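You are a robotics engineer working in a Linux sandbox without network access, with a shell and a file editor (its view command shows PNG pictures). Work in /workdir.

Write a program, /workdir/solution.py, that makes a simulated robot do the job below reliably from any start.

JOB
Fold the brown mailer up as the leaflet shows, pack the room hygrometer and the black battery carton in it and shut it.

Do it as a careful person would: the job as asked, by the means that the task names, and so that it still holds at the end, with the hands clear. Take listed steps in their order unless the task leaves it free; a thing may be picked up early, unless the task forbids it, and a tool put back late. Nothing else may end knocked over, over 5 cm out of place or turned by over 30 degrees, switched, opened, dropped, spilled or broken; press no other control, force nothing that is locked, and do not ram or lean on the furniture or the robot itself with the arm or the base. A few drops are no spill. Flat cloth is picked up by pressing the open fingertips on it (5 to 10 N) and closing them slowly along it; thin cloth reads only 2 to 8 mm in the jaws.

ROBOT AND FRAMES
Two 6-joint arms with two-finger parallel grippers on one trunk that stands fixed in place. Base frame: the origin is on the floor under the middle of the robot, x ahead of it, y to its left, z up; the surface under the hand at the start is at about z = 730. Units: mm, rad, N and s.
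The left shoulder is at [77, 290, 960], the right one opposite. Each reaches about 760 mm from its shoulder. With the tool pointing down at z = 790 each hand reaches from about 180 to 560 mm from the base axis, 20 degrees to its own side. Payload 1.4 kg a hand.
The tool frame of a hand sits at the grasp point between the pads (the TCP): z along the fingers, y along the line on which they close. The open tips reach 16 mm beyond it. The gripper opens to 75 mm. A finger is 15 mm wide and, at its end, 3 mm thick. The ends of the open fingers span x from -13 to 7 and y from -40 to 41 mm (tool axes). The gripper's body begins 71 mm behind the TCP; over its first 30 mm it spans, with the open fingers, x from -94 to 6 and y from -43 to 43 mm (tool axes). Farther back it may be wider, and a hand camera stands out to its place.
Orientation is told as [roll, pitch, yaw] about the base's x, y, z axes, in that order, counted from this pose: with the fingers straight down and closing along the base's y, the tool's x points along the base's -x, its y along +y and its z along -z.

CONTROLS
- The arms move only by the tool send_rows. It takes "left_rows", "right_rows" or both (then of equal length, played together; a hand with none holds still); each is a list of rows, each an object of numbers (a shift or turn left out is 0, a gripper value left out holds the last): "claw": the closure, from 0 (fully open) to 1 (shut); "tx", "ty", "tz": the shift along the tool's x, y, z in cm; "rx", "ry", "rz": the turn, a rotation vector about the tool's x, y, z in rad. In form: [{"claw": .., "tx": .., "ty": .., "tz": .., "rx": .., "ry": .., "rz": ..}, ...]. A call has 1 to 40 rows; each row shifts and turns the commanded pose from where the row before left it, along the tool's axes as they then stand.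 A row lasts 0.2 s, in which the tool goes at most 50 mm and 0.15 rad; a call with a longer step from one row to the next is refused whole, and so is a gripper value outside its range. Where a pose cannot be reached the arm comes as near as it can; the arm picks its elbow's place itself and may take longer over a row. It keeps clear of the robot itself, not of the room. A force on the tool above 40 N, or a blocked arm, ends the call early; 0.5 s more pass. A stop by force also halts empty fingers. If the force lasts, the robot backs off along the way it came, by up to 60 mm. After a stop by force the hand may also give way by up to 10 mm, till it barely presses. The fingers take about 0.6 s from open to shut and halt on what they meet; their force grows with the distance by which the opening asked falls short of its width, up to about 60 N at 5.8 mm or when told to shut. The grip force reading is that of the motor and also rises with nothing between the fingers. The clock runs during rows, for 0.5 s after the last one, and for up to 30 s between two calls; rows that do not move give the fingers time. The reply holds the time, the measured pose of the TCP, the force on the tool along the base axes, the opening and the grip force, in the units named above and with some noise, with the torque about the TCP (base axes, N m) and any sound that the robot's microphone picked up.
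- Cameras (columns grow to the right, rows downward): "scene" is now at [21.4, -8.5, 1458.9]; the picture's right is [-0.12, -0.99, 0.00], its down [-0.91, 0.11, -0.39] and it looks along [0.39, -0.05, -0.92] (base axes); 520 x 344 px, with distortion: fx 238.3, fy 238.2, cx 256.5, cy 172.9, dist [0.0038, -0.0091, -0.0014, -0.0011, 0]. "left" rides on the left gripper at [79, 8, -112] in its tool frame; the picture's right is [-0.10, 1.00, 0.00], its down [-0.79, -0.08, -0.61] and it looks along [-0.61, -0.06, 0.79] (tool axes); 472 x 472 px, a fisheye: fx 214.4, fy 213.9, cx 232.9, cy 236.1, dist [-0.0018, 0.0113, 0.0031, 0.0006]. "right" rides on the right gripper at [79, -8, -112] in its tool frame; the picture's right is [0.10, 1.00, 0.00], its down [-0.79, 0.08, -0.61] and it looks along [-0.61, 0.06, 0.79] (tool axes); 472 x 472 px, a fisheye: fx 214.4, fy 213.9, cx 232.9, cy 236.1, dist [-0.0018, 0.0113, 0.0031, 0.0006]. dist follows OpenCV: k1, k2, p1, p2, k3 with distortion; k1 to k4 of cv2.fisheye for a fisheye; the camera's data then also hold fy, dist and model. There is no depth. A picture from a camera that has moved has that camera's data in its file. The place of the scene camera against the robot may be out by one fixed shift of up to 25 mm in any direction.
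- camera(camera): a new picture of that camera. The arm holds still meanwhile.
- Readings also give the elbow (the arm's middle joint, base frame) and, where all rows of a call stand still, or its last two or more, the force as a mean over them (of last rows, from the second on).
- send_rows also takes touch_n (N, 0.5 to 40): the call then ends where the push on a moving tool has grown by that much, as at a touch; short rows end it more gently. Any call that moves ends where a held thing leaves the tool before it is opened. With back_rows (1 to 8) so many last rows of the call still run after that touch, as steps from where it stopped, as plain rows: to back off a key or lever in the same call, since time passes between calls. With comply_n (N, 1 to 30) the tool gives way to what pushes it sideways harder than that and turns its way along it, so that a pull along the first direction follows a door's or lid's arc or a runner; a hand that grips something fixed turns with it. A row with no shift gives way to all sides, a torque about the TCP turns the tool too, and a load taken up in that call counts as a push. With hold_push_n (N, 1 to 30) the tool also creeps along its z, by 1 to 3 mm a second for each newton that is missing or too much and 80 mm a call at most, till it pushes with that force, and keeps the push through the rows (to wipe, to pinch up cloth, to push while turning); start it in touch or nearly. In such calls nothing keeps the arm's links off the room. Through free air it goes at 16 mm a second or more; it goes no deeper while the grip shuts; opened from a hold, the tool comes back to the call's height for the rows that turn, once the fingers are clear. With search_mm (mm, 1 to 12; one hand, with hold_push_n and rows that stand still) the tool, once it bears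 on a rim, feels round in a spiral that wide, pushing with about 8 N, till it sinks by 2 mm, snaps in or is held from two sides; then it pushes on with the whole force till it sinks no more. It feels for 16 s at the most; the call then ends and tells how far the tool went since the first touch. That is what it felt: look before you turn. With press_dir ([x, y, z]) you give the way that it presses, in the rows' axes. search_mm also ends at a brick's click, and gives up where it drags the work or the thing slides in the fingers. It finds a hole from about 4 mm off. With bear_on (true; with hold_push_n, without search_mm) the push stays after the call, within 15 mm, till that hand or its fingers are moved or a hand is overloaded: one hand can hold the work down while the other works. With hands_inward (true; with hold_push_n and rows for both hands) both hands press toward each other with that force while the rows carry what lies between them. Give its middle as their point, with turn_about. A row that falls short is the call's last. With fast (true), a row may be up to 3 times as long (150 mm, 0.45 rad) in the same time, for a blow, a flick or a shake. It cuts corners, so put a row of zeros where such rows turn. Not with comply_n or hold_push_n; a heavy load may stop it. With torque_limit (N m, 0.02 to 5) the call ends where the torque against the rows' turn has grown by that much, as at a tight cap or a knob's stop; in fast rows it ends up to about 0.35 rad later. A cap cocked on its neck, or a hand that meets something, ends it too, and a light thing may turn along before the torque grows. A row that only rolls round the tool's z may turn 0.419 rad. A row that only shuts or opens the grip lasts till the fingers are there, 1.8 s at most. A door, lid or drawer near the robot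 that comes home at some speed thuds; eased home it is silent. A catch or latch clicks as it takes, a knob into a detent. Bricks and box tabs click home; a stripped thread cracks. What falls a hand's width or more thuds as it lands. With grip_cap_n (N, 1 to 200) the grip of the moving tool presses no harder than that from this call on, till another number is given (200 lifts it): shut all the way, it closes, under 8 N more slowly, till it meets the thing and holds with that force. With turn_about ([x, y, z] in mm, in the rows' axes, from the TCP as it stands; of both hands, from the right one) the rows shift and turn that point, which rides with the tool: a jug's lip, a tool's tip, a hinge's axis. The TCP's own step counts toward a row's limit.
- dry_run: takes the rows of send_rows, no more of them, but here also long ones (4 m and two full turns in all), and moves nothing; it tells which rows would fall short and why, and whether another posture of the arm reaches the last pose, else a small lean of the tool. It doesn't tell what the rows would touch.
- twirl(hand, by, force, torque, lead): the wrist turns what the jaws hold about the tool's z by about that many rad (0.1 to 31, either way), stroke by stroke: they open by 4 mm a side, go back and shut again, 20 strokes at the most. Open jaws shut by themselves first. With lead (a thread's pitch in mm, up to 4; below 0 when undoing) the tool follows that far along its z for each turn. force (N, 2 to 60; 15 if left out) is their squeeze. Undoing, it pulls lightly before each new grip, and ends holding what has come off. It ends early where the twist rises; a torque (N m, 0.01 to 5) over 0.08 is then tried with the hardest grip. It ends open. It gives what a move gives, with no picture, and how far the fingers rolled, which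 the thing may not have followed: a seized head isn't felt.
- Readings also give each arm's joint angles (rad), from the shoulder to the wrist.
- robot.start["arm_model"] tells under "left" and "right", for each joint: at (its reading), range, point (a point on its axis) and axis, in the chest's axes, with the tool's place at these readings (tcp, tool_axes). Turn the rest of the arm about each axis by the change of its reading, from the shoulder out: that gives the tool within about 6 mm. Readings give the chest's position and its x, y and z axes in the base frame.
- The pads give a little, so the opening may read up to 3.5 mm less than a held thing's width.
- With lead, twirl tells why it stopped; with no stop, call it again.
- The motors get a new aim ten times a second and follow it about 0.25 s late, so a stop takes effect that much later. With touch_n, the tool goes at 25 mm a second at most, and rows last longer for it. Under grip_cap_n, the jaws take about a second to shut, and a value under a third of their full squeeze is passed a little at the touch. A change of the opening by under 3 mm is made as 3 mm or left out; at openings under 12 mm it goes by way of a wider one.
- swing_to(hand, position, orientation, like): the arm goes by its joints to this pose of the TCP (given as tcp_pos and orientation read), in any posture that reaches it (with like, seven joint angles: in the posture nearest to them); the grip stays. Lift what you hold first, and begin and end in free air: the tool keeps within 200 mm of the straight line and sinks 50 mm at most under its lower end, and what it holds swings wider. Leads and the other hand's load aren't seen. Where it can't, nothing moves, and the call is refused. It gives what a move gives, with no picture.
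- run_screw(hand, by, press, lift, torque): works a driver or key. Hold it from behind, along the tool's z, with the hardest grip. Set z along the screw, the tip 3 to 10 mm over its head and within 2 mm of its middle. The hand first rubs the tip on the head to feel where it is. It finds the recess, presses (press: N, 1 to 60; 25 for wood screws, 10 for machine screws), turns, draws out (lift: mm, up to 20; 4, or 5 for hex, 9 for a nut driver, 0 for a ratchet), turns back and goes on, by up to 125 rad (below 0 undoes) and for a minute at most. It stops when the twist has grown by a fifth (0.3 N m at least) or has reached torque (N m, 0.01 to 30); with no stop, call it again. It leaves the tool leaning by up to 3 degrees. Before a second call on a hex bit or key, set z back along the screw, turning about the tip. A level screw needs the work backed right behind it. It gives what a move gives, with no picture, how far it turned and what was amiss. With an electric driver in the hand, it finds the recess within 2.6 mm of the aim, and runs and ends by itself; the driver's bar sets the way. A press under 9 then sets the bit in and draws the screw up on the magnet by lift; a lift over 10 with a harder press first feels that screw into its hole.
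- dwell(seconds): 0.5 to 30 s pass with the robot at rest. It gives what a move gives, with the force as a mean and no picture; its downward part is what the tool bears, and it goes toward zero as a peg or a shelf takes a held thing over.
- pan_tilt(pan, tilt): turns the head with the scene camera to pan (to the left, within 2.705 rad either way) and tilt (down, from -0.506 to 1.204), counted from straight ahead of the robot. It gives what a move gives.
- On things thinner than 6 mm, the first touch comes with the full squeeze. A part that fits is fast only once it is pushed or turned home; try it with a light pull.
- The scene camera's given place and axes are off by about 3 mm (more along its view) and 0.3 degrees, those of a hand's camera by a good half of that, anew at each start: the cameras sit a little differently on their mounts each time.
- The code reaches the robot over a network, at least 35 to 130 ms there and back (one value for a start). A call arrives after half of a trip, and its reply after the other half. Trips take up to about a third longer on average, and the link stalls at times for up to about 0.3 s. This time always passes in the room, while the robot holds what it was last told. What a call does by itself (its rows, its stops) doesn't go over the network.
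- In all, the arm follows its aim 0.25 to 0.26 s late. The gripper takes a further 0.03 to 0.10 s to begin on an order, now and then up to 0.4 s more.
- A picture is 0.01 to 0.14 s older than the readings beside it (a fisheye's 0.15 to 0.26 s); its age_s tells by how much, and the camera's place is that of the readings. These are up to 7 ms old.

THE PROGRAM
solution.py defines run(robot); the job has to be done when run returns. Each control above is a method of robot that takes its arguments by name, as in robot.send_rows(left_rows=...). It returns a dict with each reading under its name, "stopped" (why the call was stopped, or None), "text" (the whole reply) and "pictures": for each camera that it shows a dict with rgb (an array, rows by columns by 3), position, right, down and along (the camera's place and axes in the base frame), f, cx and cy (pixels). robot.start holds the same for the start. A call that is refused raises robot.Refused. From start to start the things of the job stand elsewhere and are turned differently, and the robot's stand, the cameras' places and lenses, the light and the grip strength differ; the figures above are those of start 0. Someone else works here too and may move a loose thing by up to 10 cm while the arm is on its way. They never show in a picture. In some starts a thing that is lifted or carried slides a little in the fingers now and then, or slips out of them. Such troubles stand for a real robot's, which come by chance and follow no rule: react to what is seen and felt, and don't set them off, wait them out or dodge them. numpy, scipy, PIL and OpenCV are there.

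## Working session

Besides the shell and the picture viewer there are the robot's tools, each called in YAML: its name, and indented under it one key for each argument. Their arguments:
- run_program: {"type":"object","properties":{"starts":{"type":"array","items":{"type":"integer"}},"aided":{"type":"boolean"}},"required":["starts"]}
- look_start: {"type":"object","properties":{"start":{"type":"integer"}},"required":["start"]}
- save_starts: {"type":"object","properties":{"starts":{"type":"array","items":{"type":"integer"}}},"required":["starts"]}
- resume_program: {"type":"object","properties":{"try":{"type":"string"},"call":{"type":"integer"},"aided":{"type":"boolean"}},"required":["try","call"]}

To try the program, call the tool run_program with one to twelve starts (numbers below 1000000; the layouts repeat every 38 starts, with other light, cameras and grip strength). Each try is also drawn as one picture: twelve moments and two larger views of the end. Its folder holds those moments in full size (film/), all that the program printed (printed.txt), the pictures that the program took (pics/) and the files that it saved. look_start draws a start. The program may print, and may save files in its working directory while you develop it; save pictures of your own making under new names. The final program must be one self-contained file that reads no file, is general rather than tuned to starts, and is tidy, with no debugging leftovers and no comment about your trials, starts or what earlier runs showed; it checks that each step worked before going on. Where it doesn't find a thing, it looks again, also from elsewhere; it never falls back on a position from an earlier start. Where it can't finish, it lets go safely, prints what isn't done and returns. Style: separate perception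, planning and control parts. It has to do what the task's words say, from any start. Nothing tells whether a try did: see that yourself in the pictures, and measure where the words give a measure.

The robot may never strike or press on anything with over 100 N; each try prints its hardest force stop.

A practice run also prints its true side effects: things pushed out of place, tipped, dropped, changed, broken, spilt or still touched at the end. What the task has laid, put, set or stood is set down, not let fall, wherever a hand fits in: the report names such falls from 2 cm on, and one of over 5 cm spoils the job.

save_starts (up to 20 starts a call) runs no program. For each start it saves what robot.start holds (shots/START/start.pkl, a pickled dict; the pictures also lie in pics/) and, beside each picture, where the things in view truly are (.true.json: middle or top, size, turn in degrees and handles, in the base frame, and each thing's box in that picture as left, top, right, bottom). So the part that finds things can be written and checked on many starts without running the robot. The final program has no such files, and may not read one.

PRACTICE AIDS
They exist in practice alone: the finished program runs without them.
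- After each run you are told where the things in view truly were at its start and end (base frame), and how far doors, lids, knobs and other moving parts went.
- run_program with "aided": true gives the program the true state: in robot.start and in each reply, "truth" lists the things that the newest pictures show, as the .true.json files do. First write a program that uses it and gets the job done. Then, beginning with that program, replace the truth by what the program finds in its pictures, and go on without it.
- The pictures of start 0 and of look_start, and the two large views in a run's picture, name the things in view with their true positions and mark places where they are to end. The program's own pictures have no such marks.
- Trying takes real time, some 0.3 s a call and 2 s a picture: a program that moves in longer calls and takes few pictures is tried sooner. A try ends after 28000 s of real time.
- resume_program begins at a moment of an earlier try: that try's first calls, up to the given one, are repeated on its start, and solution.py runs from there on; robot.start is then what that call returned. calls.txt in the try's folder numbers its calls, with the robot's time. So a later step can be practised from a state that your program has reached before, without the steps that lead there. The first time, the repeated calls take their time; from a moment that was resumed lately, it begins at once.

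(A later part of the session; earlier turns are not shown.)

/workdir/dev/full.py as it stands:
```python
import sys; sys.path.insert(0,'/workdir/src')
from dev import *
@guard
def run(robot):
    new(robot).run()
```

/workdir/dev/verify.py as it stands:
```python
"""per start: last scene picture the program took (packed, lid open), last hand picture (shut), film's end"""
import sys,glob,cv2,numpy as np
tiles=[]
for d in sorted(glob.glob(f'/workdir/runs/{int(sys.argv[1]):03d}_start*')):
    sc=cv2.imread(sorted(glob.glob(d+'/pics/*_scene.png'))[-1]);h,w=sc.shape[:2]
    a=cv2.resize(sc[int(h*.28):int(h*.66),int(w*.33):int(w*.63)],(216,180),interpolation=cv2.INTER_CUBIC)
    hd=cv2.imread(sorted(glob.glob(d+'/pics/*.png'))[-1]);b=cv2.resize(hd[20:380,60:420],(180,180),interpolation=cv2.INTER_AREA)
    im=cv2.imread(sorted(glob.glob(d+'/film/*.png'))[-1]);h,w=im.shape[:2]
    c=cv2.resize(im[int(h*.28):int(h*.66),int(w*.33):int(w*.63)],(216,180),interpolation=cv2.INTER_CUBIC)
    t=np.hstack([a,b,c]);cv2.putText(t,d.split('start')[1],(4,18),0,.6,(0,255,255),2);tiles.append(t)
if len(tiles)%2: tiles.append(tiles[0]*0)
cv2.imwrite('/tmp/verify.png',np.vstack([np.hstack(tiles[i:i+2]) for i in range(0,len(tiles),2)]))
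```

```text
truly, at the start (base frame, mm): brown mailer middle [273.0, 132.0, 731.0], turned -64.0 degrees; room hygrometer middle [280.0, 402.0, 740.0], turned -145.0 degrees; brown mailer inside top [276.0, 134.0, 733.0], turned -64.0 degrees; black battery carton middle [270.0, -261.0, 738.0], turned -8.0 degrees; blue plug middle [374.0, -400.0, 736.0], turned 0.0 degrees; red plug middle [413.0, -428.0, 736.0], turned 0.0 degrees; yellow plug middle [452.0, -400.0, 736.0], turned 0.0 degrees; brown mailer left back ear middle [299.0, 296.0, 731.0], turned to 0.0 degrees (shut 90.0, open 0.0); green plug middle [491.0, -430.0, 735.0], turned 0.0 degrees; brown mailer left wall top middle [195.0, 289.0, 731.0], turned to 0.0 degrees (shut 90.0, open 0.0); brown mailer left outer wall middle [210.0, 257.0, 731.0], turned to 0.0 degrees (shut 90.0, open 0.0); brown mailer left inner wall middle [179.0, 319.0, 731.0], turned to 0.0 degrees (shut 90.0, open 0.0); brown mailer left lid wing middle [394.0, 327.0, 731.0], turned to 0.0 degrees (shut 90.0, open 0.0); brown mailer back wall middle [361.0, 176.0, 731.0], turned to -0.0 degrees (shut 90.0, open 0.0); brown mailer left front ear middle [126.0, 210.0, 731.0], turned to -0.0 degrees (shut 90.0, open 0.0); brown mailer lid middle [447.0, 219.0, 731.0], turned to 0.0 degrees (shut 90.0, open 0.0)
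truly, at the end (base frame, mm): brown mailer middle [385.0, 40.0, 731.0], turned -92.0 degrees; room hygrometer middle [377.0, 78.0, 743.0], turned 1.0 degrees; black battery carton middle [373.0, -6.0, 741.0], turned -7.0 degrees; blue plug middle [374.0, -400.0, 736.0], turned 0.0 degrees; shield roof middle [395.0, 548.0, 738.0], turned -90.0 degrees; red plug middle [413.0, -428.0, 736.0], turned 0.0 degrees; thumb nut middle [468.0, 520.0, 737.0], turned -90.0 degrees; yellow plug middle [452.0, -400.0, 736.0], turned 0.0 degrees; thumb nut middle [468.0, 580.0, 737.0], turned -90.0 degrees; green plug middle [491.0, -430.0, 735.0], turned 0.0 degrees; right peg strip middle [450.0, 650.0, 736.0], turned -90.0 degrees; spacer middle [472.0, 650.0, 743.0], turned -90.0 degrees; solar cell middle [528.0, 550.0, 735.0], turned -90.0 degrees; spacer middle [516.0, 650.0, 743.0], turned -90.0 degrees; shield base middle [415.0, 760.0, 787.0], turned -90.0 degrees; brown mailer left wall top middle [388.0, 145.0, 795.0], turned to 81.5 degrees (shut 90.0, open 0.0)
truly, parts that move: brown mailer left back ear turns from 90 (shut) to 0 (open) degrees: 0 at the start, 0 to 166.8 on the way, 89.6 at the end; brown mailer left wall top turns from 90 (shut) to 0 (open) degrees: 0 at the start, -0.1 to 98.6 on the way, 81.5 at the end; brown mailer left outer wall turns from 90 (shut) to 0 (open) degrees: 0 at the start, -0.5 to 90.4 on the way, 89.6 at the end; brown mailer left inner wall turns from 90 (shut) to 0 (open) degrees: 0 at the start, -0.1 to 108.2 on the way, 97.7 at the end; brown mailer left lid wing turns from 90 (shut) to 0 (open) degrees: 0 at the start, 0 to 172 on the way, 90.1 at the end; brown mailer back wall turns from 90 (shut) to 0 (open) degrees: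 -0 at the start, -0.1 to 91.2 on the way, 91 at the end; brown mailer left front ear turns from 90 (shut) to 0 (open) degrees: -0 at the start, -28.2 to 172 on the way, 89.6 at the end; brown mailer lid turns from 90 (shut) to 0 (open) degrees: 0 at the start, -1.5 to 91 on the way, 91 at the end
The mailer is folded, packed and shut.

start 3034: the program ran to its end; ended at 734 s after 393 calls; force stops 0; side effects: none; picture: runs/124_start3034/film.png
truly, at the start (base frame, mm): brown mailer middle [403.0, -67.0, 731.0], turned -103.0 degrees; room hygrometer middle [456.0, 305.0, 740.0], turned -108.0 degrees; brown mailer inside top [407.0, -68.0, 733.0], turned -103.0 degrees; black battery carton middle [478.0, -382.0, 738.0], turned -84.0 degrees; brown mailer right inner wall middle [355.0, -271.0, 731.0], turned to 0.0 degrees (shut 90.0, open 0.0); shield roof middle [545.0, 448.0, 738.0], turned -90.0 degrees; spacer middle [534.0, 550.0, 743.0], turned -90.0 degrees; brown mailer right wall top middle [363.0, -237.0, 731.0], turned to 0.0 degrees (shut 90.0, open 0.0); blue plug middle [524.0, -500.0, 736.0], turned 0.0 degrees; spacer middle [578.0, 550.0, 743.0], turned -90.0 degrees; brown mailer right outer wall middle [371.0, -204.0, 731.0], turned to 0.0 degrees (shut 90.0, open 0.0); brown mailer right front ear middle [278.0, -176.0, 731.0], turned to -0.0 degrees (shut 90.0, open 0.0); red plug middle [563.0, -528.0, 736.0], turned 0.0 degrees; thumb nut middle [618.0, 420.0, 737.0], turned -90.0 degrees; thumb nut middle [618.0, 480.0, 737.0], turned -90.0 degrees; right peg strip middle [600.0, 550.0, 736.0], turned -90.0 degrees
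truly, at the end (base frame, mm): brown mailer middle [393.0, -32.0, 731.0], turned -89.0 degrees; black battery carton middle [383.0, -79.0, 741.0], turned 0.0 degrees; blue plug middle [524.0, -500.0, 736.0], turned 0.0 degrees; spacer middle [534.0, 550.0, 743.0], turned -90.0 degrees; shield roof middle [545.0, 448.0, 738.0], turned -90.0 degrees; red plug middle [563.0, -528.0, 736.0], turned 0.0 degrees; spacer middle [578.0, 550.0, 743.0], turned -90.0 degrees; brown mailer right wall top middle [396.0, -137.0, 795.0], turned to 81.6 degrees (shut 90.0, open 0.0); yellow plug middle [602.0, -500.0, 736.0], turned 0.0 degrees; right peg strip middle [600.0, 550.0, 736.0], turned -90.0 degrees; brown mailer right outer wall middle [396.0, -140.0, 763.0], turned to 89.6 degrees (shut 90.0, open 0.0); shield base middle [565.0, 660.0, 787.0], turned -90.0 degrees; thumb nut middle [618.0, 480.0, 737.0], turned -90.0 degrees; brown mailer right inner wall middle [396.0, -133.0, 764.0], turned to 97.7 degrees (shut 90.0, open 0.0); brown mailer right lid wing middle [395.0, -127.0, 769.0], turned to 94.4 degrees (shut 90.0, open 0.0); thumb nut middle [618.0, 420.0, 737.0], turned -90.0 degrees
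truly, parts that move: brown mailer right inner wall turns from 90 (shut) to 0 (open) degrees: 0 at the start, 0 to 107 on the way, 97.7 at the end; brown mailer right wall top turns from 90 (shut) to 0 (open) degrees: 0 at the start, 0 to 98.8 on the way, 81.6 at the end; brown mailer right outer wall turns from 90 (shut) to 0 (open) degrees: 0 at the start, -0.6 to 90.4 on the way, 89.6 at the end; brown mailer right front ear turns from 90 (shut) to 0 (open) degrees: -0 at the start, -21.4 to 170.3 on the way, 89.6 at the end; brown mailer right back ear turns from 90 (shut) to 0 (open) degrees: 0 at the start, 0 to 162.6 on the way, 89.6 at the end; brown mailer left front ear turns from 90 (shut) to 0 (open) degrees: -0 at the start, -21.4 to 171.9 on the way, 89.6 at the end; brown mailer left wall top turns from 90 (shut) to 0 (open) degrees: 0 at the start, 0 to 99.4 on the way, 80.4 at the end; brown mailer left inner wall turns from 90 (shut) to 0 (open) degrees: 0 at the start, 0 to 108 on the way, 98.8 at the end
Trouble in packing the hygrometer: the room hygrometer is not where it was
The mailer is folded, packed and shut.

start 3037: the program ran to its end; ended at 717 s after 378 calls; force stops 0; side effects: none; picture: runs/124_start3037/film.png
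truly, at the start (base frame, mm): brown mailer middle [422.0, -53.0, 731.0], turned -117.0 degrees; room hygrometer middle [514.0, 362.0, 740.0], turned -80.0 degrees; brown mailer inside top [426.0, -55.0, 733.0], turned -117.0 degrees; black battery carton middle [462.0, -300.0, 738.0], turned -104.0 degrees; brown mailer right wall top middle [343.0, -209.0, 731.0], turned to 0.0 degrees (shut 90.0, open 0.0); brown mailer right outer wall middle [359.0, -177.0, 731.0], turned to 0.0 degrees (shut 90.0, open 0.0); brown mailer left front ear middle [397.0, 111.0, 731.0], turned to -0.0 degrees (shut 90.0, open 0.0); brown mailer right inner wall middle [327.0, -239.0, 731.0], turned to 0.0 degrees (shut 90.0, open 0.0); brown mailer right front ear middle [275.0, -129.0, 731.0], turned to -0.0 degrees (shut 90.0, open 0.0); brown mailer right back ear middle [447.0, -217.0, 731.0], turned to 0.0 degrees (shut 90.0, open 0.0); brown mailer left outer wall middle [486.0, 72.0, 731.0], turned to 0.0 degrees (shut 90.0, open 0.0); brown mailer left wall top middle [502.0, 103.0, 731.0], turned to 0.0 degrees (shut 90.0, open 0.0); brown mailer front wall middle [335.0, -8.0, 731.0], turned to 0.0 degrees (shut 90.0, open 0.0); brown mailer left inner wall middle [517.0, 134.0, 731.0], turned to 0.0 degrees (shut 90.0, open 0.0); brown mailer back wall middle [510.0, -97.0, 731.0], turned to -0.0 degrees (shut 90.0, open 0.0); brown mailer right lid wing middle [542.0, -249.0, 731.0], turned to 0.0 degrees (shut 90.0, open 0.0)
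truly, at the end (base frame, mm): brown mailer middle [411.0, 0.0, 731.0], turned -91.0 degrees; black battery carton middle [400.0, -51.0, 741.0], turned -1.0 degrees; blue plug middle [524.0, -450.0, 736.0], turned 0.0 degrees; shield roof middle [545.0, 498.0, 738.0], turned -90.0 degrees; spacer middle [534.0, 600.0, 743.0], turned -90.0 degrees; red plug middle [563.0, -478.0, 736.0], turned 0.0 degrees; spacer middle [578.0, 600.0, 743.0], turned -90.0 degrees; yellow plug middle [602.0, -450.0, 736.0], turned 0.0 degrees; thumb nut middle [618.0, 470.0, 737.0], turned -90.0 degrees; thumb nut middle [618.0, 530.0, 737.0], turned -90.0 degrees; right peg strip middle [600.0, 600.0, 736.0], turned -90.0 degrees; spacer middle [622.0, 600.0, 743.0], turned -90.0 degrees; brown mailer left wall top middle [413.0, 105.0, 795.0], turned to 81.9 degrees (shut 90.0, open 0.0); shield base middle [565.0, 710.0, 787.0], turned -90.0 degrees; brown mailer right wall top middle [410.0, -105.0, 795.0], turned to 80.1 degrees (shut 90.0, open 0.0); brown mailer left front ear middle [376.0, 106.0, 762.0], turned to 89.6 degrees (shut 90.0, open 0.0)
truly, parts that move: brown mailer right wall top turns from 90 (shut) to 0 (open) degrees: 0 at the start, 0 to 99.3 on the way, 80.1 at the end; brown mailer right outer wall turns from 90 (shut) to 0 (open) degrees: 0 at the start, 0 to 90.4 on the way, 89.6 at the end; brown mailer left front ear turns from 90 (shut) to 0 (open) degrees: -0 at the start, -25.8 to 171.9 on the way, 89.6 at the end; brown mailer right inner wall turns from 90 (shut) to 0 (open) degrees: 0 at the start, 0 to 108.2 on the way, 99.1 at the end; brown mailer right front ear turns from 90 (shut) to 0 (open) degrees: -0 at the start, -25.8 to 168.7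 on the way, 89.6 at the end; brown mailer right back ear turns from 90 (shut) to 0 (open) degrees: 0 at the start, 0 to 172 on the way, 89.6 at the end; brown mailer left outer wall turns from 90 (shut) to 0 (open) degrees: 0 at the start, 0 to 90.4 on the way, 89.6 at the end; brown mailer left wall top turns from 90 (shut) to 0 (open) degrees: 0 at the start, 0 to 99.5 on the way, 81.9 at the end
The mailer is folded, packed and shut.
```

```bash
cd /workdir; python3 dev/verify.py 124; cat runs/124_*/printed.txt | sort | uniq -c; grep -n -v 'send_rows$\|camera$' runs/124_start3007/calls.txt | head -20
```

```text
     12 The mailer is folded, packed and shut.
      1 Trouble in packing the hygrometer: the room hygrometer is not where it was
      2 Trouble in rolling one side wall: the right hand cannot reach far enough
2:2 4.5 s pan_tilt
183:183 329.5 s swing_to
187:187 339.7 s swing_to
210:210 388.4 s swing_to
214:214 398.8 s swing_to
313:313 599.6 s pan_tilt
335:335 639.9 s pan_tilt
339:339 642.6 s pan_tilt
361:361 682.6 s pan_tilt
```

View /tmp/verify.png

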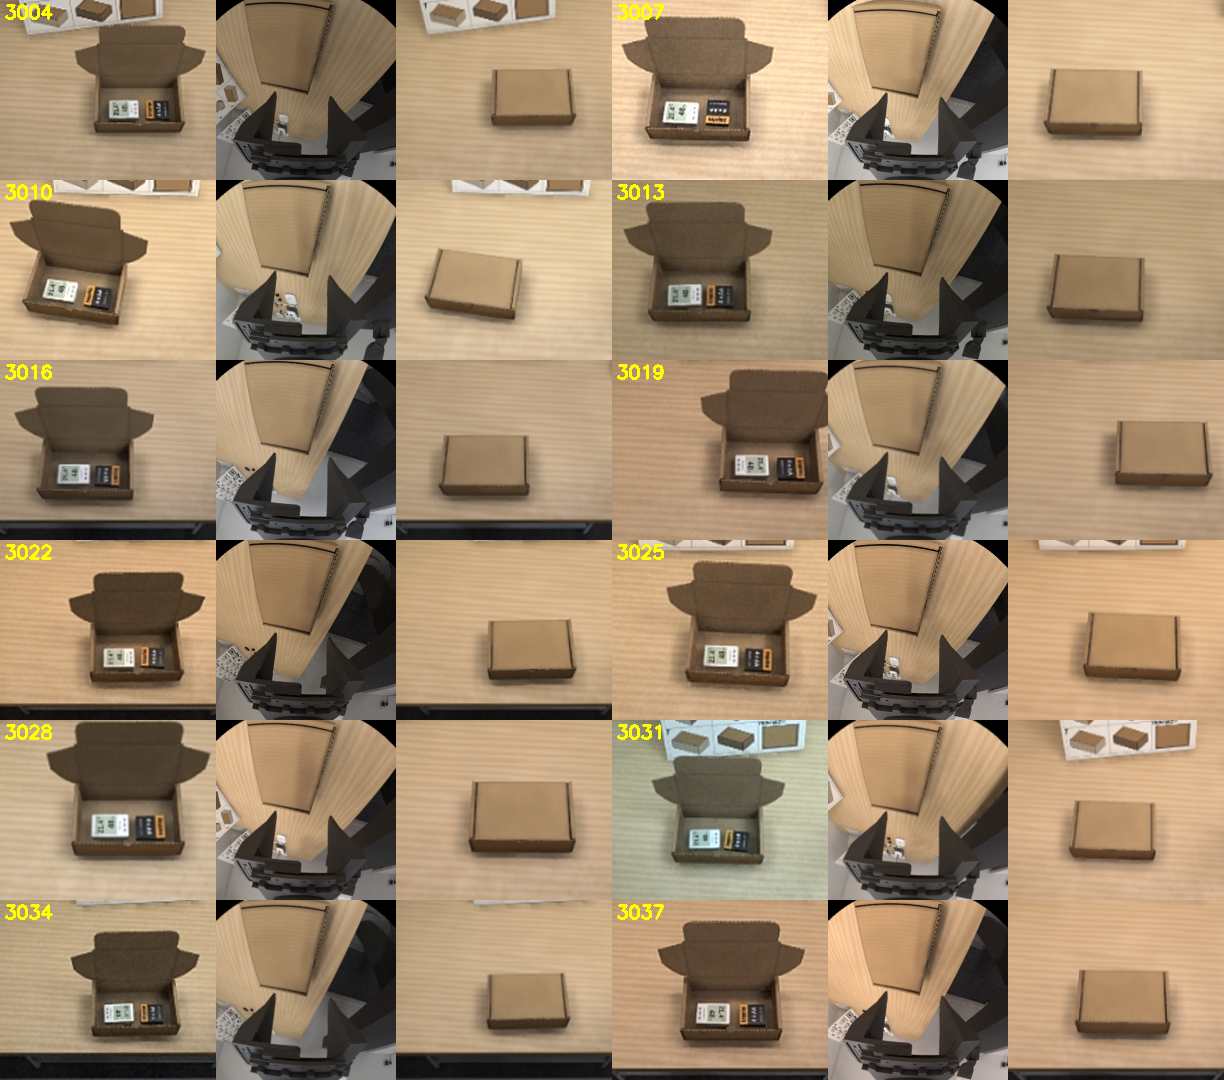

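```bash
cd /workdir && cmp solution.py sol_122.py && cp dev/full.py solution.py
```

```text
(no output)
```

run_program:
  starts: [3007,1041]
  aided: true

```text
start 3007: the program ran to its end; ended at 799 s after 406 calls; force stops 0; side effects: none; picture: runs/125_start3007/film.png
truly, at the start (base frame, mm): brown mailer middle [383.0, 107.0, 731.0], turned -93.0 degrees; room hygrometer middle [391.0, 439.0, 740.0], turned -163.0 degrees; brown mailer inside top [387.0, 106.0, 733.0], turned -93.0 degrees; black battery carton middle [382.0, -193.0, 738.0], turned -78.0 degrees; brown mailer right wall top middle [374.0, -68.0, 731.0], turned to 0.0 degrees (shut 90.0, open 0.0); brown mailer left wall top middle [392.0, 281.0, 731.0], turned to 0.0 degrees (shut 90.0, open 0.0); brown mailer left inner wall middle [394.0, 315.0, 731.0], turned to 0.0 degrees (shut 90.0, open 0.0); brown mailer right inner wall middle [372.0, -102.0, 731.0], turned to 0.0 degrees (shut 90.0, open 0.0); brown mailer right outer wall middle [375.0, -33.0, 731.0], turned to 0.0 degrees (shut 90.0, open 0.0); brown mailer left outer wall middle [391.0, 246.0, 731.0], turned to 0.0 degrees (shut 90.0, open 0.0); brown mailer right front ear middle [279.0, -23.0, 731.0], turned to -0.0 degrees (shut 90.0, open 0.0); brown mailer left front ear middle [294.0, 246.0, 731.0], turned to -0.0 degrees (shut 90.0, open 0.0); brown mailer left back ear middle [487.0, 236.0, 731.0], turned to 0.0 degrees (shut 90.0, open 0.0); brown mailer right back ear middle [472.0, -33.0, 731.0], turned to 0.0 degrees (shut 90.0, open 0.0); brown mailer front wall middle [285.0, 112.0, 731.0], turned to 0.0 degrees (shut 90.0, open 0.0); brown mailer back wall middle [481.0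, 101.0, 731.0], turned to -0.0 degrees (shut 90.0, open 0.0)
truly, at the end (base frame, mm): brown mailer middle [341.0, 129.0, 732.0], turned -84.0 degrees; room hygrometer middle [391.0, 439.0, 740.0], turned -163.0 degrees; brown mailer inside top [345.0, 129.0, 733.0], turned -84.0 degrees; black battery carton middle [382.0, -193.0, 738.0], turned -78.0 degrees; brown mailer left inner wall middle [324.0, 294.0, 774.0], turned to 0.8 degrees (shut 90.0, open 0.0); brown mailer left wall top middle [324.0, 298.0, 740.0], turned to 92.1 degrees (shut 90.0, open 0.0); brown mailer left front ear middle [281.0, 249.0, 763.0], turned to 44.6 degrees (shut 90.0, open 0.0); brown mailer left outer wall middle [327.0, 268.0, 734.0], turned to 4.5 degrees (shut 90.0, open 0.0); brown mailer left back ear middle [400.0, 245.0, 774.0], turned to 80.4 degrees (shut 90.0, open 0.0); blue plug middle [474.0, -350.0, 736.0], turned 0.0 degrees; brown mailer left lid wing middle [493.0, 266.0, 815.0], turned to -1.3 degrees (shut 90.0, open 0.0); shield roof middle [495.0, 598.0, 738.0], turned -90.0 degrees; red plug middle [513.0, -378.0, 736.0], turned 0.0 degrees; thumb nut middle [568.0, 570.0, 737.0], turned -90.0 degrees; yellow plug middle [552.0, -350.0, 736.0], turned 0.0 degrees; thumb nut middle [568.0, 630.0, 737.0], turned -90.0 degrees
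truly, parts that move: brown mailer right wall top turns from 90 (shut) to 0 (open) degrees: 0 at the start, 0 to 0.1 on the way, 0 at the end; brown mailer left wall top turns from 90 (shut) to 0 (open) degrees: 0 at the start, 0 to 157.4 on the way, 92.1 at the end; brown mailer left inner wall turns from 90 (shut) to 0 (open) degrees: 0 at the start, 0 to 13.8 on the way, 0.8 at the end; brown mailer right inner wall turns from 90 (shut) to 0 (open) degrees: 0 at the start, 0 to 0 on the way, 0 at the end; brown mailer right outer wall turns from 90 (shut) to 0 (open) degrees: 0 at the start, 0 to 8.3 on the way, -0 at the end; brown mailer left outer wall turns from 90 (shut) to 0 (open) degrees: 0 at the start, -0.8 to 25.1 on the way, 4.5 at the end; brown mailer right front ear turns from 90 (shut) to 0 (open) degrees: -0 at the start, -6.8 to 172 on the way, 89.8 at the end; brown mailer left front ear turns from 90 (shut) to 0 (open) degrees: -0 at the start, -22.1 to 172 on the way, 44.6 at the end

start 1041: the program ran to its end; ended at 813 s after 435 calls; force stops 0; side effects: none; picture: runs/125_start1041/film.png
truly, at the start (base frame, mm): brown mailer middle [338.0, 69.0, 731.0], turned -101.0 degrees; room hygrometer middle [265.0, 370.0, 740.0], turned 85.0 degrees; brown mailer inside top [342.0, 68.0, 733.0], turned -101.0 degrees; black battery carton middle [359.0, -254.0, 738.0], turned -44.0 degrees; brown mailer left inner wall middle [377.0, 275.0, 731.0], turned to 0.0 degrees (shut 90.0, open 0.0); brown mailer left wall top middle [371.0, 241.0, 731.0], turned to 0.0 degrees (shut 90.0, open 0.0); brown mailer left outer wall middle [364.0, 207.0, 731.0], turned to 0.0 degrees (shut 90.0, open 0.0); brown mailer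 left front ear middle [268.0, 220.0, 731.0], turned to -0.0 degrees (shut 90.0, open 0.0); brown mailer right front ear middle [218.0, -45.0, 731.0], turned to -0.0 degrees (shut 90.0, open 0.0); brown mailer right outer wall middle [312.0, -68.0, 731.0], turned to 0.0 degrees (shut 90.0, open 0.0); brown mailer right wall top middle [306.0, -103.0, 731.0], turned to 0.0 degrees (shut 90.0, open 0.0); brown mailer right inner wall middle [299.0, -136.0, 731.0], turned to 0.0 degrees (shut 90.0, open 0.0); brown mailer left back ear middle [458.0, 184.0, 731.0], turned to 0.0 degrees (shut 90.0, open 0.0); brown mailer front wall middle [242.0, 87.0, 731.0], turned to 0.0 degrees (shut 90.0, open 0.0); brown mailer right back ear middle [408.0, -81.0, 731.0], turned to 0.0 degrees (shut 90.0, open 0.0); brown mailer back wall middle [435.0, 51.0, 731.0], turned to -0.0 degrees (shut 90.0, open 0.0)
truly, at the end (base frame, mm): brown mailer middle [384.0, 26.0, 731.0], turned -92.0 degrees; black battery carton middle [374.0, -21.0, 741.0], turned -2.0 degrees; blue plug middle [374.0, -400.0, 736.0], turned 0.0 degrees; shield roof middle [395.0, 548.0, 738.0], turned -90.0 degrees; red plug middle [413.0, -428.0, 736.0], turned 0.0 degrees; thumb nut middle [468.0, 520.0, 737.0], turned -90.0 degrees; yellow plug middle [452.0, -400.0, 736.0], turned 0.0 degrees; thumb nut middle [468.0, 580.0, 737.0], turned -90.0 degrees; spacer middle [428.0, 650.0, 743.0], turned -90.0 degrees; green plug middle [491.0, -430.0, 735.0], turned 0.0 degrees; right peg strip middle [450.0, 650.0, 736.0], turned -90.0 degrees; spacer middle [472.0, 650.0, 743.0], turned -90.0 degrees; solar cell middle [528.0, 550.0, 735.0], turned -90.0 degrees; spacer middle [516.0, 650.0, 743.0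], turned -90.0 degrees; shield base middle [415.0, 760.0, 787.0], turned -90.0 degrees; bronze filter cap middle [520.0, 698.0, 740.0], turned -90.0 degrees
truly, parts that move: brown mailer left inner wall turns from 90 (shut) to 0 (open) degrees: 0 at the start, 0 to 111 on the way, 97.7 at the end; brown mailer left wall top turns from 90 (shut) to 0 (open) degrees: 0 at the start, 0 to 98.6 on the way, 81.5 at the end; brown mailer left outer wall turns from 90 (shut) to 0 (open) degrees: 0 at the start, 0 to 90.4 on the way, 89.6 at the end; brown mailer left front ear turns from 90 (shut) to 0 (open) degrees: -0 at the start, -24.6 to 171.3 on the way, 89.6 at the end; brown mailer right front ear turns from 90 (shut) to 0 (open) degrees: -0 at the start, -24.6 to 169.5 on the way, 89.6 at the end; brown mailer right outer wall turns from 90 (shut) to 0 (open) degrees: 0 at the start, 0 to 90.4 on the way, 89.6 at the end; brown mailer right wall top turns from 90 (shut) to 0 (open) degrees: 0 at the start, 0 to 98.6 on the way, 80.3 at the end; brown mailer right inner wall turns from 90 (shut) to 0 (open) degrees: 0 at the start, 0 to 110.9 on the way, 99 at the end
```

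```bash
cd /workdir && cp sol_122.py solution.py; grep '== mark\|!!\|EXC' runs/125_*/log.txt | cut -d/ -f2- | cut -c1-200
```

```text
125_start1041/log.txt:== mark 0 survey 0,0,0 t0
125_start1041/log.txt:== mark 3 raise_front 338,58,-101 t3
125_start1041/log.txt:== mark 12   pinch_front 341,96,-104 t27
125_start1041/log.txt:== mark 31   pinch_front 342,94,-104 t58
125_start1041/log.txt:== mark 50   pinch_front 345,94,-105 t87
125_start1041/log.txt:== mark 68   pinch_front 344,96,-105 t116
125_start1041/log.txt:== mark 87   pinch_front 345,97,-105 t146
125_start1041/log.txt:== mark 106   pinch_front 345,97,-105 t175
125_start1041/log.txt:== mark 125   pinch_front 346,97,-105 t206
125_start1041/log.txt:== mark 142 set_front 357,88,-105 t234
125_start1041/log.txt:== mark 155   press_front 348,85,-85 t258
125_start1041/log.txt:== mark 168 first_ears 346,84,-86 t283
125_start1041/log.txt:== mark 193 second_ears 348,85,-85 t334
125_start1041/log.txt:== mark 221 first_wall 310,63,-89 t392
125_start1041/log.txt:== mark 237   clamp_ears 350,59,-91 t426
125_start1041/log.txt:== mark 249   roll_wall 349,64,-91 t450
125_start1041/log.txt:== mark 265   seat_wall 348,64,-91 t478
125_start1041/log.txt:== mark 280 second_wall 349,61,-91 t515
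125_start1041/log.txt:== mark 284   roll_wall 350,60,-90 t521
125_start1041/log.txt:== mark 299   seat_wall 350,59,-90 t546
125_start1041/log.txt:== mark 313 pack_hygrometer 380,19,-91 t580
125_start1041/log.txt:== mark 327   put_in 380,22,-91 t599
125_start1041/log.txt:== mark 338 pack_carton 373,22,-91 t619
125_start1041/log.txt:== mark 352   put_in 373,22,-91 t638
125_start1041/log.txt:== mark 363 fold_wings 368,22,-92 t656
125_start1041/log.txt:== mark 368   fold_wing 370,21,-93 t668
125_start1041/log.txt:== mark 388   fold_wing 377,21,-90 t705
125_start1041/log.txt:== mark 404 shut 381,20,-92 t736
125_start1041/log.txt:== mark 408   crease_tuck 382,21,-91 t747
125_start1041/log.txt:== mark 414   wedge_tuck 380,22,-91 t764
125_start1041/log.txt:== mark 428   swing_lid 379,23,-90 t792
125_start1041/log.txt:!! The mailer is folded, packed and shut. 
125_start3007/log.txt:== mark 0 survey 0,0,0 t0
125_start3007/log.txt:== mark 3 raise_front 396,113,-93 t3
125_start3007/log.txt:== mark 4   pinch_front 396,113,-93 t9
125_start3007/log.txt:== mark 19   pinch_front 385,106,-92 t37
125_start3007/log.txt:== mark 39   pinch_front 386,105,-92 t68
125_start3007/log.txt:== mark 58   pinch_front 386,105,-92 t98
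125_start3007/log.txt:== mark 77   pinch_front 384,104,-92 t126
125_start3007/log.txt:== mark 95 set_front 384,105,-93 t155
125_start3007/log.txt:== mark 98   press_front 384,107,-92 t163
125_start3007/log.txt:== mark 112 first_ears 381,107,-92 t190
125_start3007/log.txt:== mark 137 second_ears 383,108,-93 t241
125_start3007/log.txt:== mark 165 first_wall 338,117,-90 t299
125_start3007/log.txt:!! Trouble in rolling one side wall: the right hand cannot reach far enough ['first_wall:111', 'let_go:25', 'move:196', 'play:149']
125_start3007/log.txt:== mark 191 first_wall 337,116,-92 t355
125_start3007/log.txt:!! Trouble in rolling one side wall: the right hand cannot reach far enough ['first_wall:111', 'let_go:25', 'move:196', 'play:149']
125_start3007/log.txt:== mark 218 first_wall 333,114,-92 t414
125_start3007/log.txt:== mark 234   clamp_ears 349,122,-92 t446
125_start3007/log.txt:== mark 246   roll_wall 346,119,-91 t470
125_start3007/log.txt:== mark 261   seat_wall 346,119,-91 t497
125_start3007/log.txt:== mark 288   roll_wall 346,119,-91 t551
125_start3007/log.txt:== mark 295   seat_wall 346,119,-91 t568
125_start3007/log.txt:== mark 326   roll_wall 346,119,-91 t633
125_start3007/log.txt:== mark 343   seat_wall 351,135,-91 t664
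125_start3007/log.txt:!! Trouble in rolling one side wall: the left wall did not click in ['first_wall:114', 'roll_in:438', 'roll_in:438', 'roll_in:431']
125_start3007/log.txt:== mark 384 first_wall 356,124,-91 t757
125_start3007/log.txt:== mark 391   clamp_ears 355,124,-91 t771
125_start3007/log.txt:!! Trouble in rolling one side wall: stopped in row 4 (right hand): the arm was blocked (hand on something outside); the commanded pose is now the measured one ['first_wall:113',
125_start3007/log.txt:!! Not done: rolling one side wall; rolling the other side wall; packing the hygrometer; packing the battery carton; folding the lid's wings; shutting the lid 
```

```bash
cd /workdir && awk '/== mark 137/,/== mark 191/' runs/125_start3007/log.txt | tail -62 | cut -c1-210
```

```text
141 hold_front:181 r 72,-69,28 e0,0,0 F0,1,2 g60 box-2,1,2,y-1   
142 hold_front:182 r 72,-67,28 e0,-1,0 F1,-1,1 g2/60 box-2,0,2,y0 F=89  
143 hold_front:184 r 73,-68,26 e1,-2,-2 F-1,0,11 g2/60 box-2,0,2,y0   
   better_plac:20 place 380,120,-90 cost 0+0 here 383,107,-92 2+0 edge 216
144 fold_front_:244 l -145,-94,110 e-1,-3,-1 F0,-1,2 g75 box-2,0,2,y0   
145 LOOK l q0.59 c2 n117 tip -145,-97,109 box-1,-2,2,y-1  F~91(89)
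146 fold_front_:246 l -144,-93,23 e0,-4,-1 F-1,-1,1 g0/41 box-1,-2,2,y-1 lfe=-3  
147 fold_front_:247 l -62,-49,23 e-1,3,0 F0,4,0 g0/41 box-1,-2,2,y-1 lfe=172  
148 fold_front_:248 l -129,-30,23 e0,-2,0 F1,-1,2 g0/41 box-1,-2,2,y-1 lfe=91  
149 fold_front_:249 l -143,-31,103 e0,-3,0 F0,0,-3 g75 box-1,-2,2,y-1   
150 LOOK l q0.61 c3 n116 s60,52,51,58,51 tip -142,-27,101 box1,-1,2,y-1  lfe~91(91)/0.7
151 fold_back_e:258 l -190,89,52 e-1,-2,-4 F2,-3,1 g75 box1,-1,2,y-1   
152 LOOK l q0.65 c5 n99 tip -189,86,46 box3,-1,2,y-0 
153 reach_under:232 l -191,91,47 e2,0,2 F3,-3,2 g0/43 box3,-1,2,y-0   
154 reach_under:234 l -196,91,23 e2,0,1 F2,-2,1 g0/43 box3,-1,2,y-0   
155 reach_under:235 r 82,-69,32 e2,-1,0 F-3,1,4 g2/60 box6,-2,18,y-0,t8 ro=8  
156 reach_under:236 l -142,90,11 e1,-1,0 F-3,4,-2 g0/43 box6,-1,18,y-0,t8   
157 reach_under:237 r 79,-70,26 e3,-2,-2 F4,-3,11 g2/61 box6,0,4,y-1,t2 F=92 lbe=27 ro=1  
158 fold_back_e:263 l -63,90,12 e3,-2,-2 F0,1,2 g0/43 box6,0,1,y-1 F=90 lbe=156  
159 fold_back_e:265 l -132,90,103 e3,0,3 F0,1,0 g75 box6,0,2,y-1 lbe=80  
160 LOOK l q0.59 c3 n108 s50,42,37,43 tip -135,88,105 box5,0,2,y-1  lbe~80(80)/0.7
   better_plac:20 place 330,120,-90 cost 0+0 here 385,111,-92 0+408 edge 216
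161 shift:30 l -363,-124,240 e0,1,0 F-1,2,1 g75 box5,0,2,y-1   
162 carry:132 r 71,-116,27 e1,5,-1 F-1,1,13 g2/60 box-3,-46,2,y1 F=88  
163 LOOK r q0.55 c1 n79 tip 72,-67,27 box0,5,2,y-1 
   better_plac:20 place 320,120,-90 cost 0+0 here 334,116,-90 0+1 edge 216
164 leave_front:192 r 71,-73,99 e0,1,1 F1,0,-2 g75 box0,5,2,y-1 F=86  
165 LOOK r q0.61 c1 n110 s59,60,59 tip 74,-77,99 box1,1,2,y-1  F~87(86)/0.7
== mark 165 first_wall 338,117,-90 t299
166 first_wall:104 l -360,-73,239 e2,-2,-1 F2,-1,-1 g75 box1,1,2,y-1   
167 hold_back_e:277 r 107,91,84 e2,0,-2 F5,-4,1 g75 box1,1,2,y-1   
168 LOOK r q0.53 c4 n116 tip 103,90,83 box-1,0,2,y0 
169 hold_back_e:279 r 104,90,42 e-1,-1,-1 F1,-2,0 g9 box-1,0,2,y0   
170 grip:18 r 103,90,42 e-2,-1,-1 F0,-2,2 g2/60 box0,0,2,y0 rbe=92  
171 hold_back_e:282 r 104,90,40 e-1,-1,-3 F-1,0,11 g2/59 box0,0,2,y0   
172 turn_back:297 r 104,47,43 e-1,-2,-4 F1,-2,11 g2/60 box0,1,1,y-1 B=49  
173 hold_back_e:277 l -110,50,87 e2,-1,-2 F0,-3,0 g75 box0,1,1,y-1   
174 LOOK l q0.62 c4 n104 tip -109,49,88 box0,-1,1,y-2  B~49(49) rbe~93(92)
175 hold_back_e:279 l -108,48,48 e-3,-3,1 F-1,-3,0 g10 box0,-1,1,y-2 lbe=83  
176 grip:18 l -104,50,48 e1,-1,1 F-1,-4,0 g2/60 box-2,-1,2,y-2 lbe=93  
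177 hold_back_e:282 l -104,51,46 e1,0,-1 F0,2,11 g2/61 box-2,-1,1,y-2   
   better_plac:20 place 350,120,-90 cost 0+0 here 341,115,-90 0+4 edge 216
!! Trouble in rolling one side wall: the right hand cannot reach far enough ['first_wall:111', 'let_go:25', 'move:196', 'play:149']
178 let_go:25 l -102,59,107 e1,1,0 F0,1,-1 g75 box-2,-1,1,y-2 lbe=81  
179 rise:41 l -102,53,117 e1,0,0 F-1,-1,-1 g75 box-2,-1,1,y-2   
180 <lambda>:44 l -364,-73,239 e1,0,0 F0,0,-1 g75 box-2,-1,1,y-2   
181 <lambda>:44 l -364,-74,227 e1,-1,-12 F1,0,-1 g75 box-2,-1,1,y-2   
182 let_go:25 r 101,-1,79 e-1,3,-2 F-3,2,-1 g75 box-3,-3,20,y-2,t16 B=17 L=-2 rbe=90 rfe=89 CLEAR 0,336,65 
183 rise:41 r 100,4,113 e-3,1,3 F0,0,-1 g75 box-3,-3,20,y-2,t16   
184 rise:41 r 594,-71,215 e491,-74,105 r-58,4,-1 F0,0,-2 g75 box-3,-3,20,y-2,t16 B=1 [mb nut -456,224,7,y0]  
185 LOOK s q0.41 c1 n147 at 337,114,-92 box-4,1,20,y0,t16  F~88(86)/0.7 B~54(1)/0.4 ro~4(0)/0.4 rt~0(-0)/0.3 ri~0(-0)/0.5 lbe~94(80) lo~4(0)/0.6 lt~-1(1)/0.0 li~-1(0)/0.5
186 overlook:63 l -83,-41,209 e2,-1,-1 F2,3,0 g75 box-4,1,20,y0,t16 B=17  
187 LOOK l q0.43 c4 n122 s6,-25,-27,-12,-10 tip -78,-39,209 box0,2,20,y-0,t16  F~82(86)/0.7 B~57(17) ro~2(0) rt~0(-0)/0.1 ri~-0(-0)/0.4 lbe~96(80) lt~0(1)/0.3 li~1(0)/0.5
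187 LOOK l q0.54 c0 n136 s11,46,44,7,9 tip -78,-40,209 box0,2,20,y-0,t16  F~82(86) B~-1(17)/0.4 rt~0(-0)/0.2 ri~-0(-0)/0.4 lbe~96(80) lt~-0(1)/0.2 li~1(0)/0.4
187 LOOK l q0.58 c1 n116 s48,48,47,39,42 tip -78,-40,209 box0,2,20,y-0,t16  F~82(86) B~-1(17) rt~0(-0)/0.1 ri~-0(-0)/0.4 lbe~96(80) lo~81(0)/0.6 lt~81(1)/0.0 li~97(0)/0.5
188 take_stock:81 l -359,-80,238 e0,-2,-2 F2,-2,-2 g75 box0,2,20,y-0,t16 B=1  
189 overlook:63 r 111,-35,207 e0,-3,-3 F3,-3,-1 g75 box0,2,20,y-0,t16 B=17  
190 LOOK r q0.50 c3 n125 s26,10,3,20,15 tip 107,-35,207 box-2,2,20,y-0,t16  F~81(86)/0.9 B~-1(17) rt~-0(-0)/0.4 ri~0(-0)/0.4 lbe~96(80) lo~82(0) lt~82(1)/0.0 li~99(0)/0.4
190 LOOK r q0.49 c1 n128 s30,30,27,-1,-1 tip 106,-35,207 box-2,2,20,y-0,t16  F~81(86) B~-1(17)/0.5 rt~-0(-0)/0.4 ri~0(-0)/0.4 lbe~96(80) lo~82(0) lt~82(1)/0.0 li~100(0)/0.4
190 LOOK r q0.55 c0 n97 s30,30,25,20,31 tip 107,-35,207 box-2,2,20,y-0,t16  F~81(86) B~-1(17) ro~95(0)/0.6 rt~82(-0)/0.0 ri~98(-0)/0.0 lbe~96(80) lo~82(0) lt~82(1)/0.0 li~100(0)/0.4
191 take_stock:81 r 598,-49,240 e0,-2,-1 F1,3,2 g75 box-2,2,20,y-0,t16 B=1  
== mark 191 first_wall 337,116,-92 t355
```

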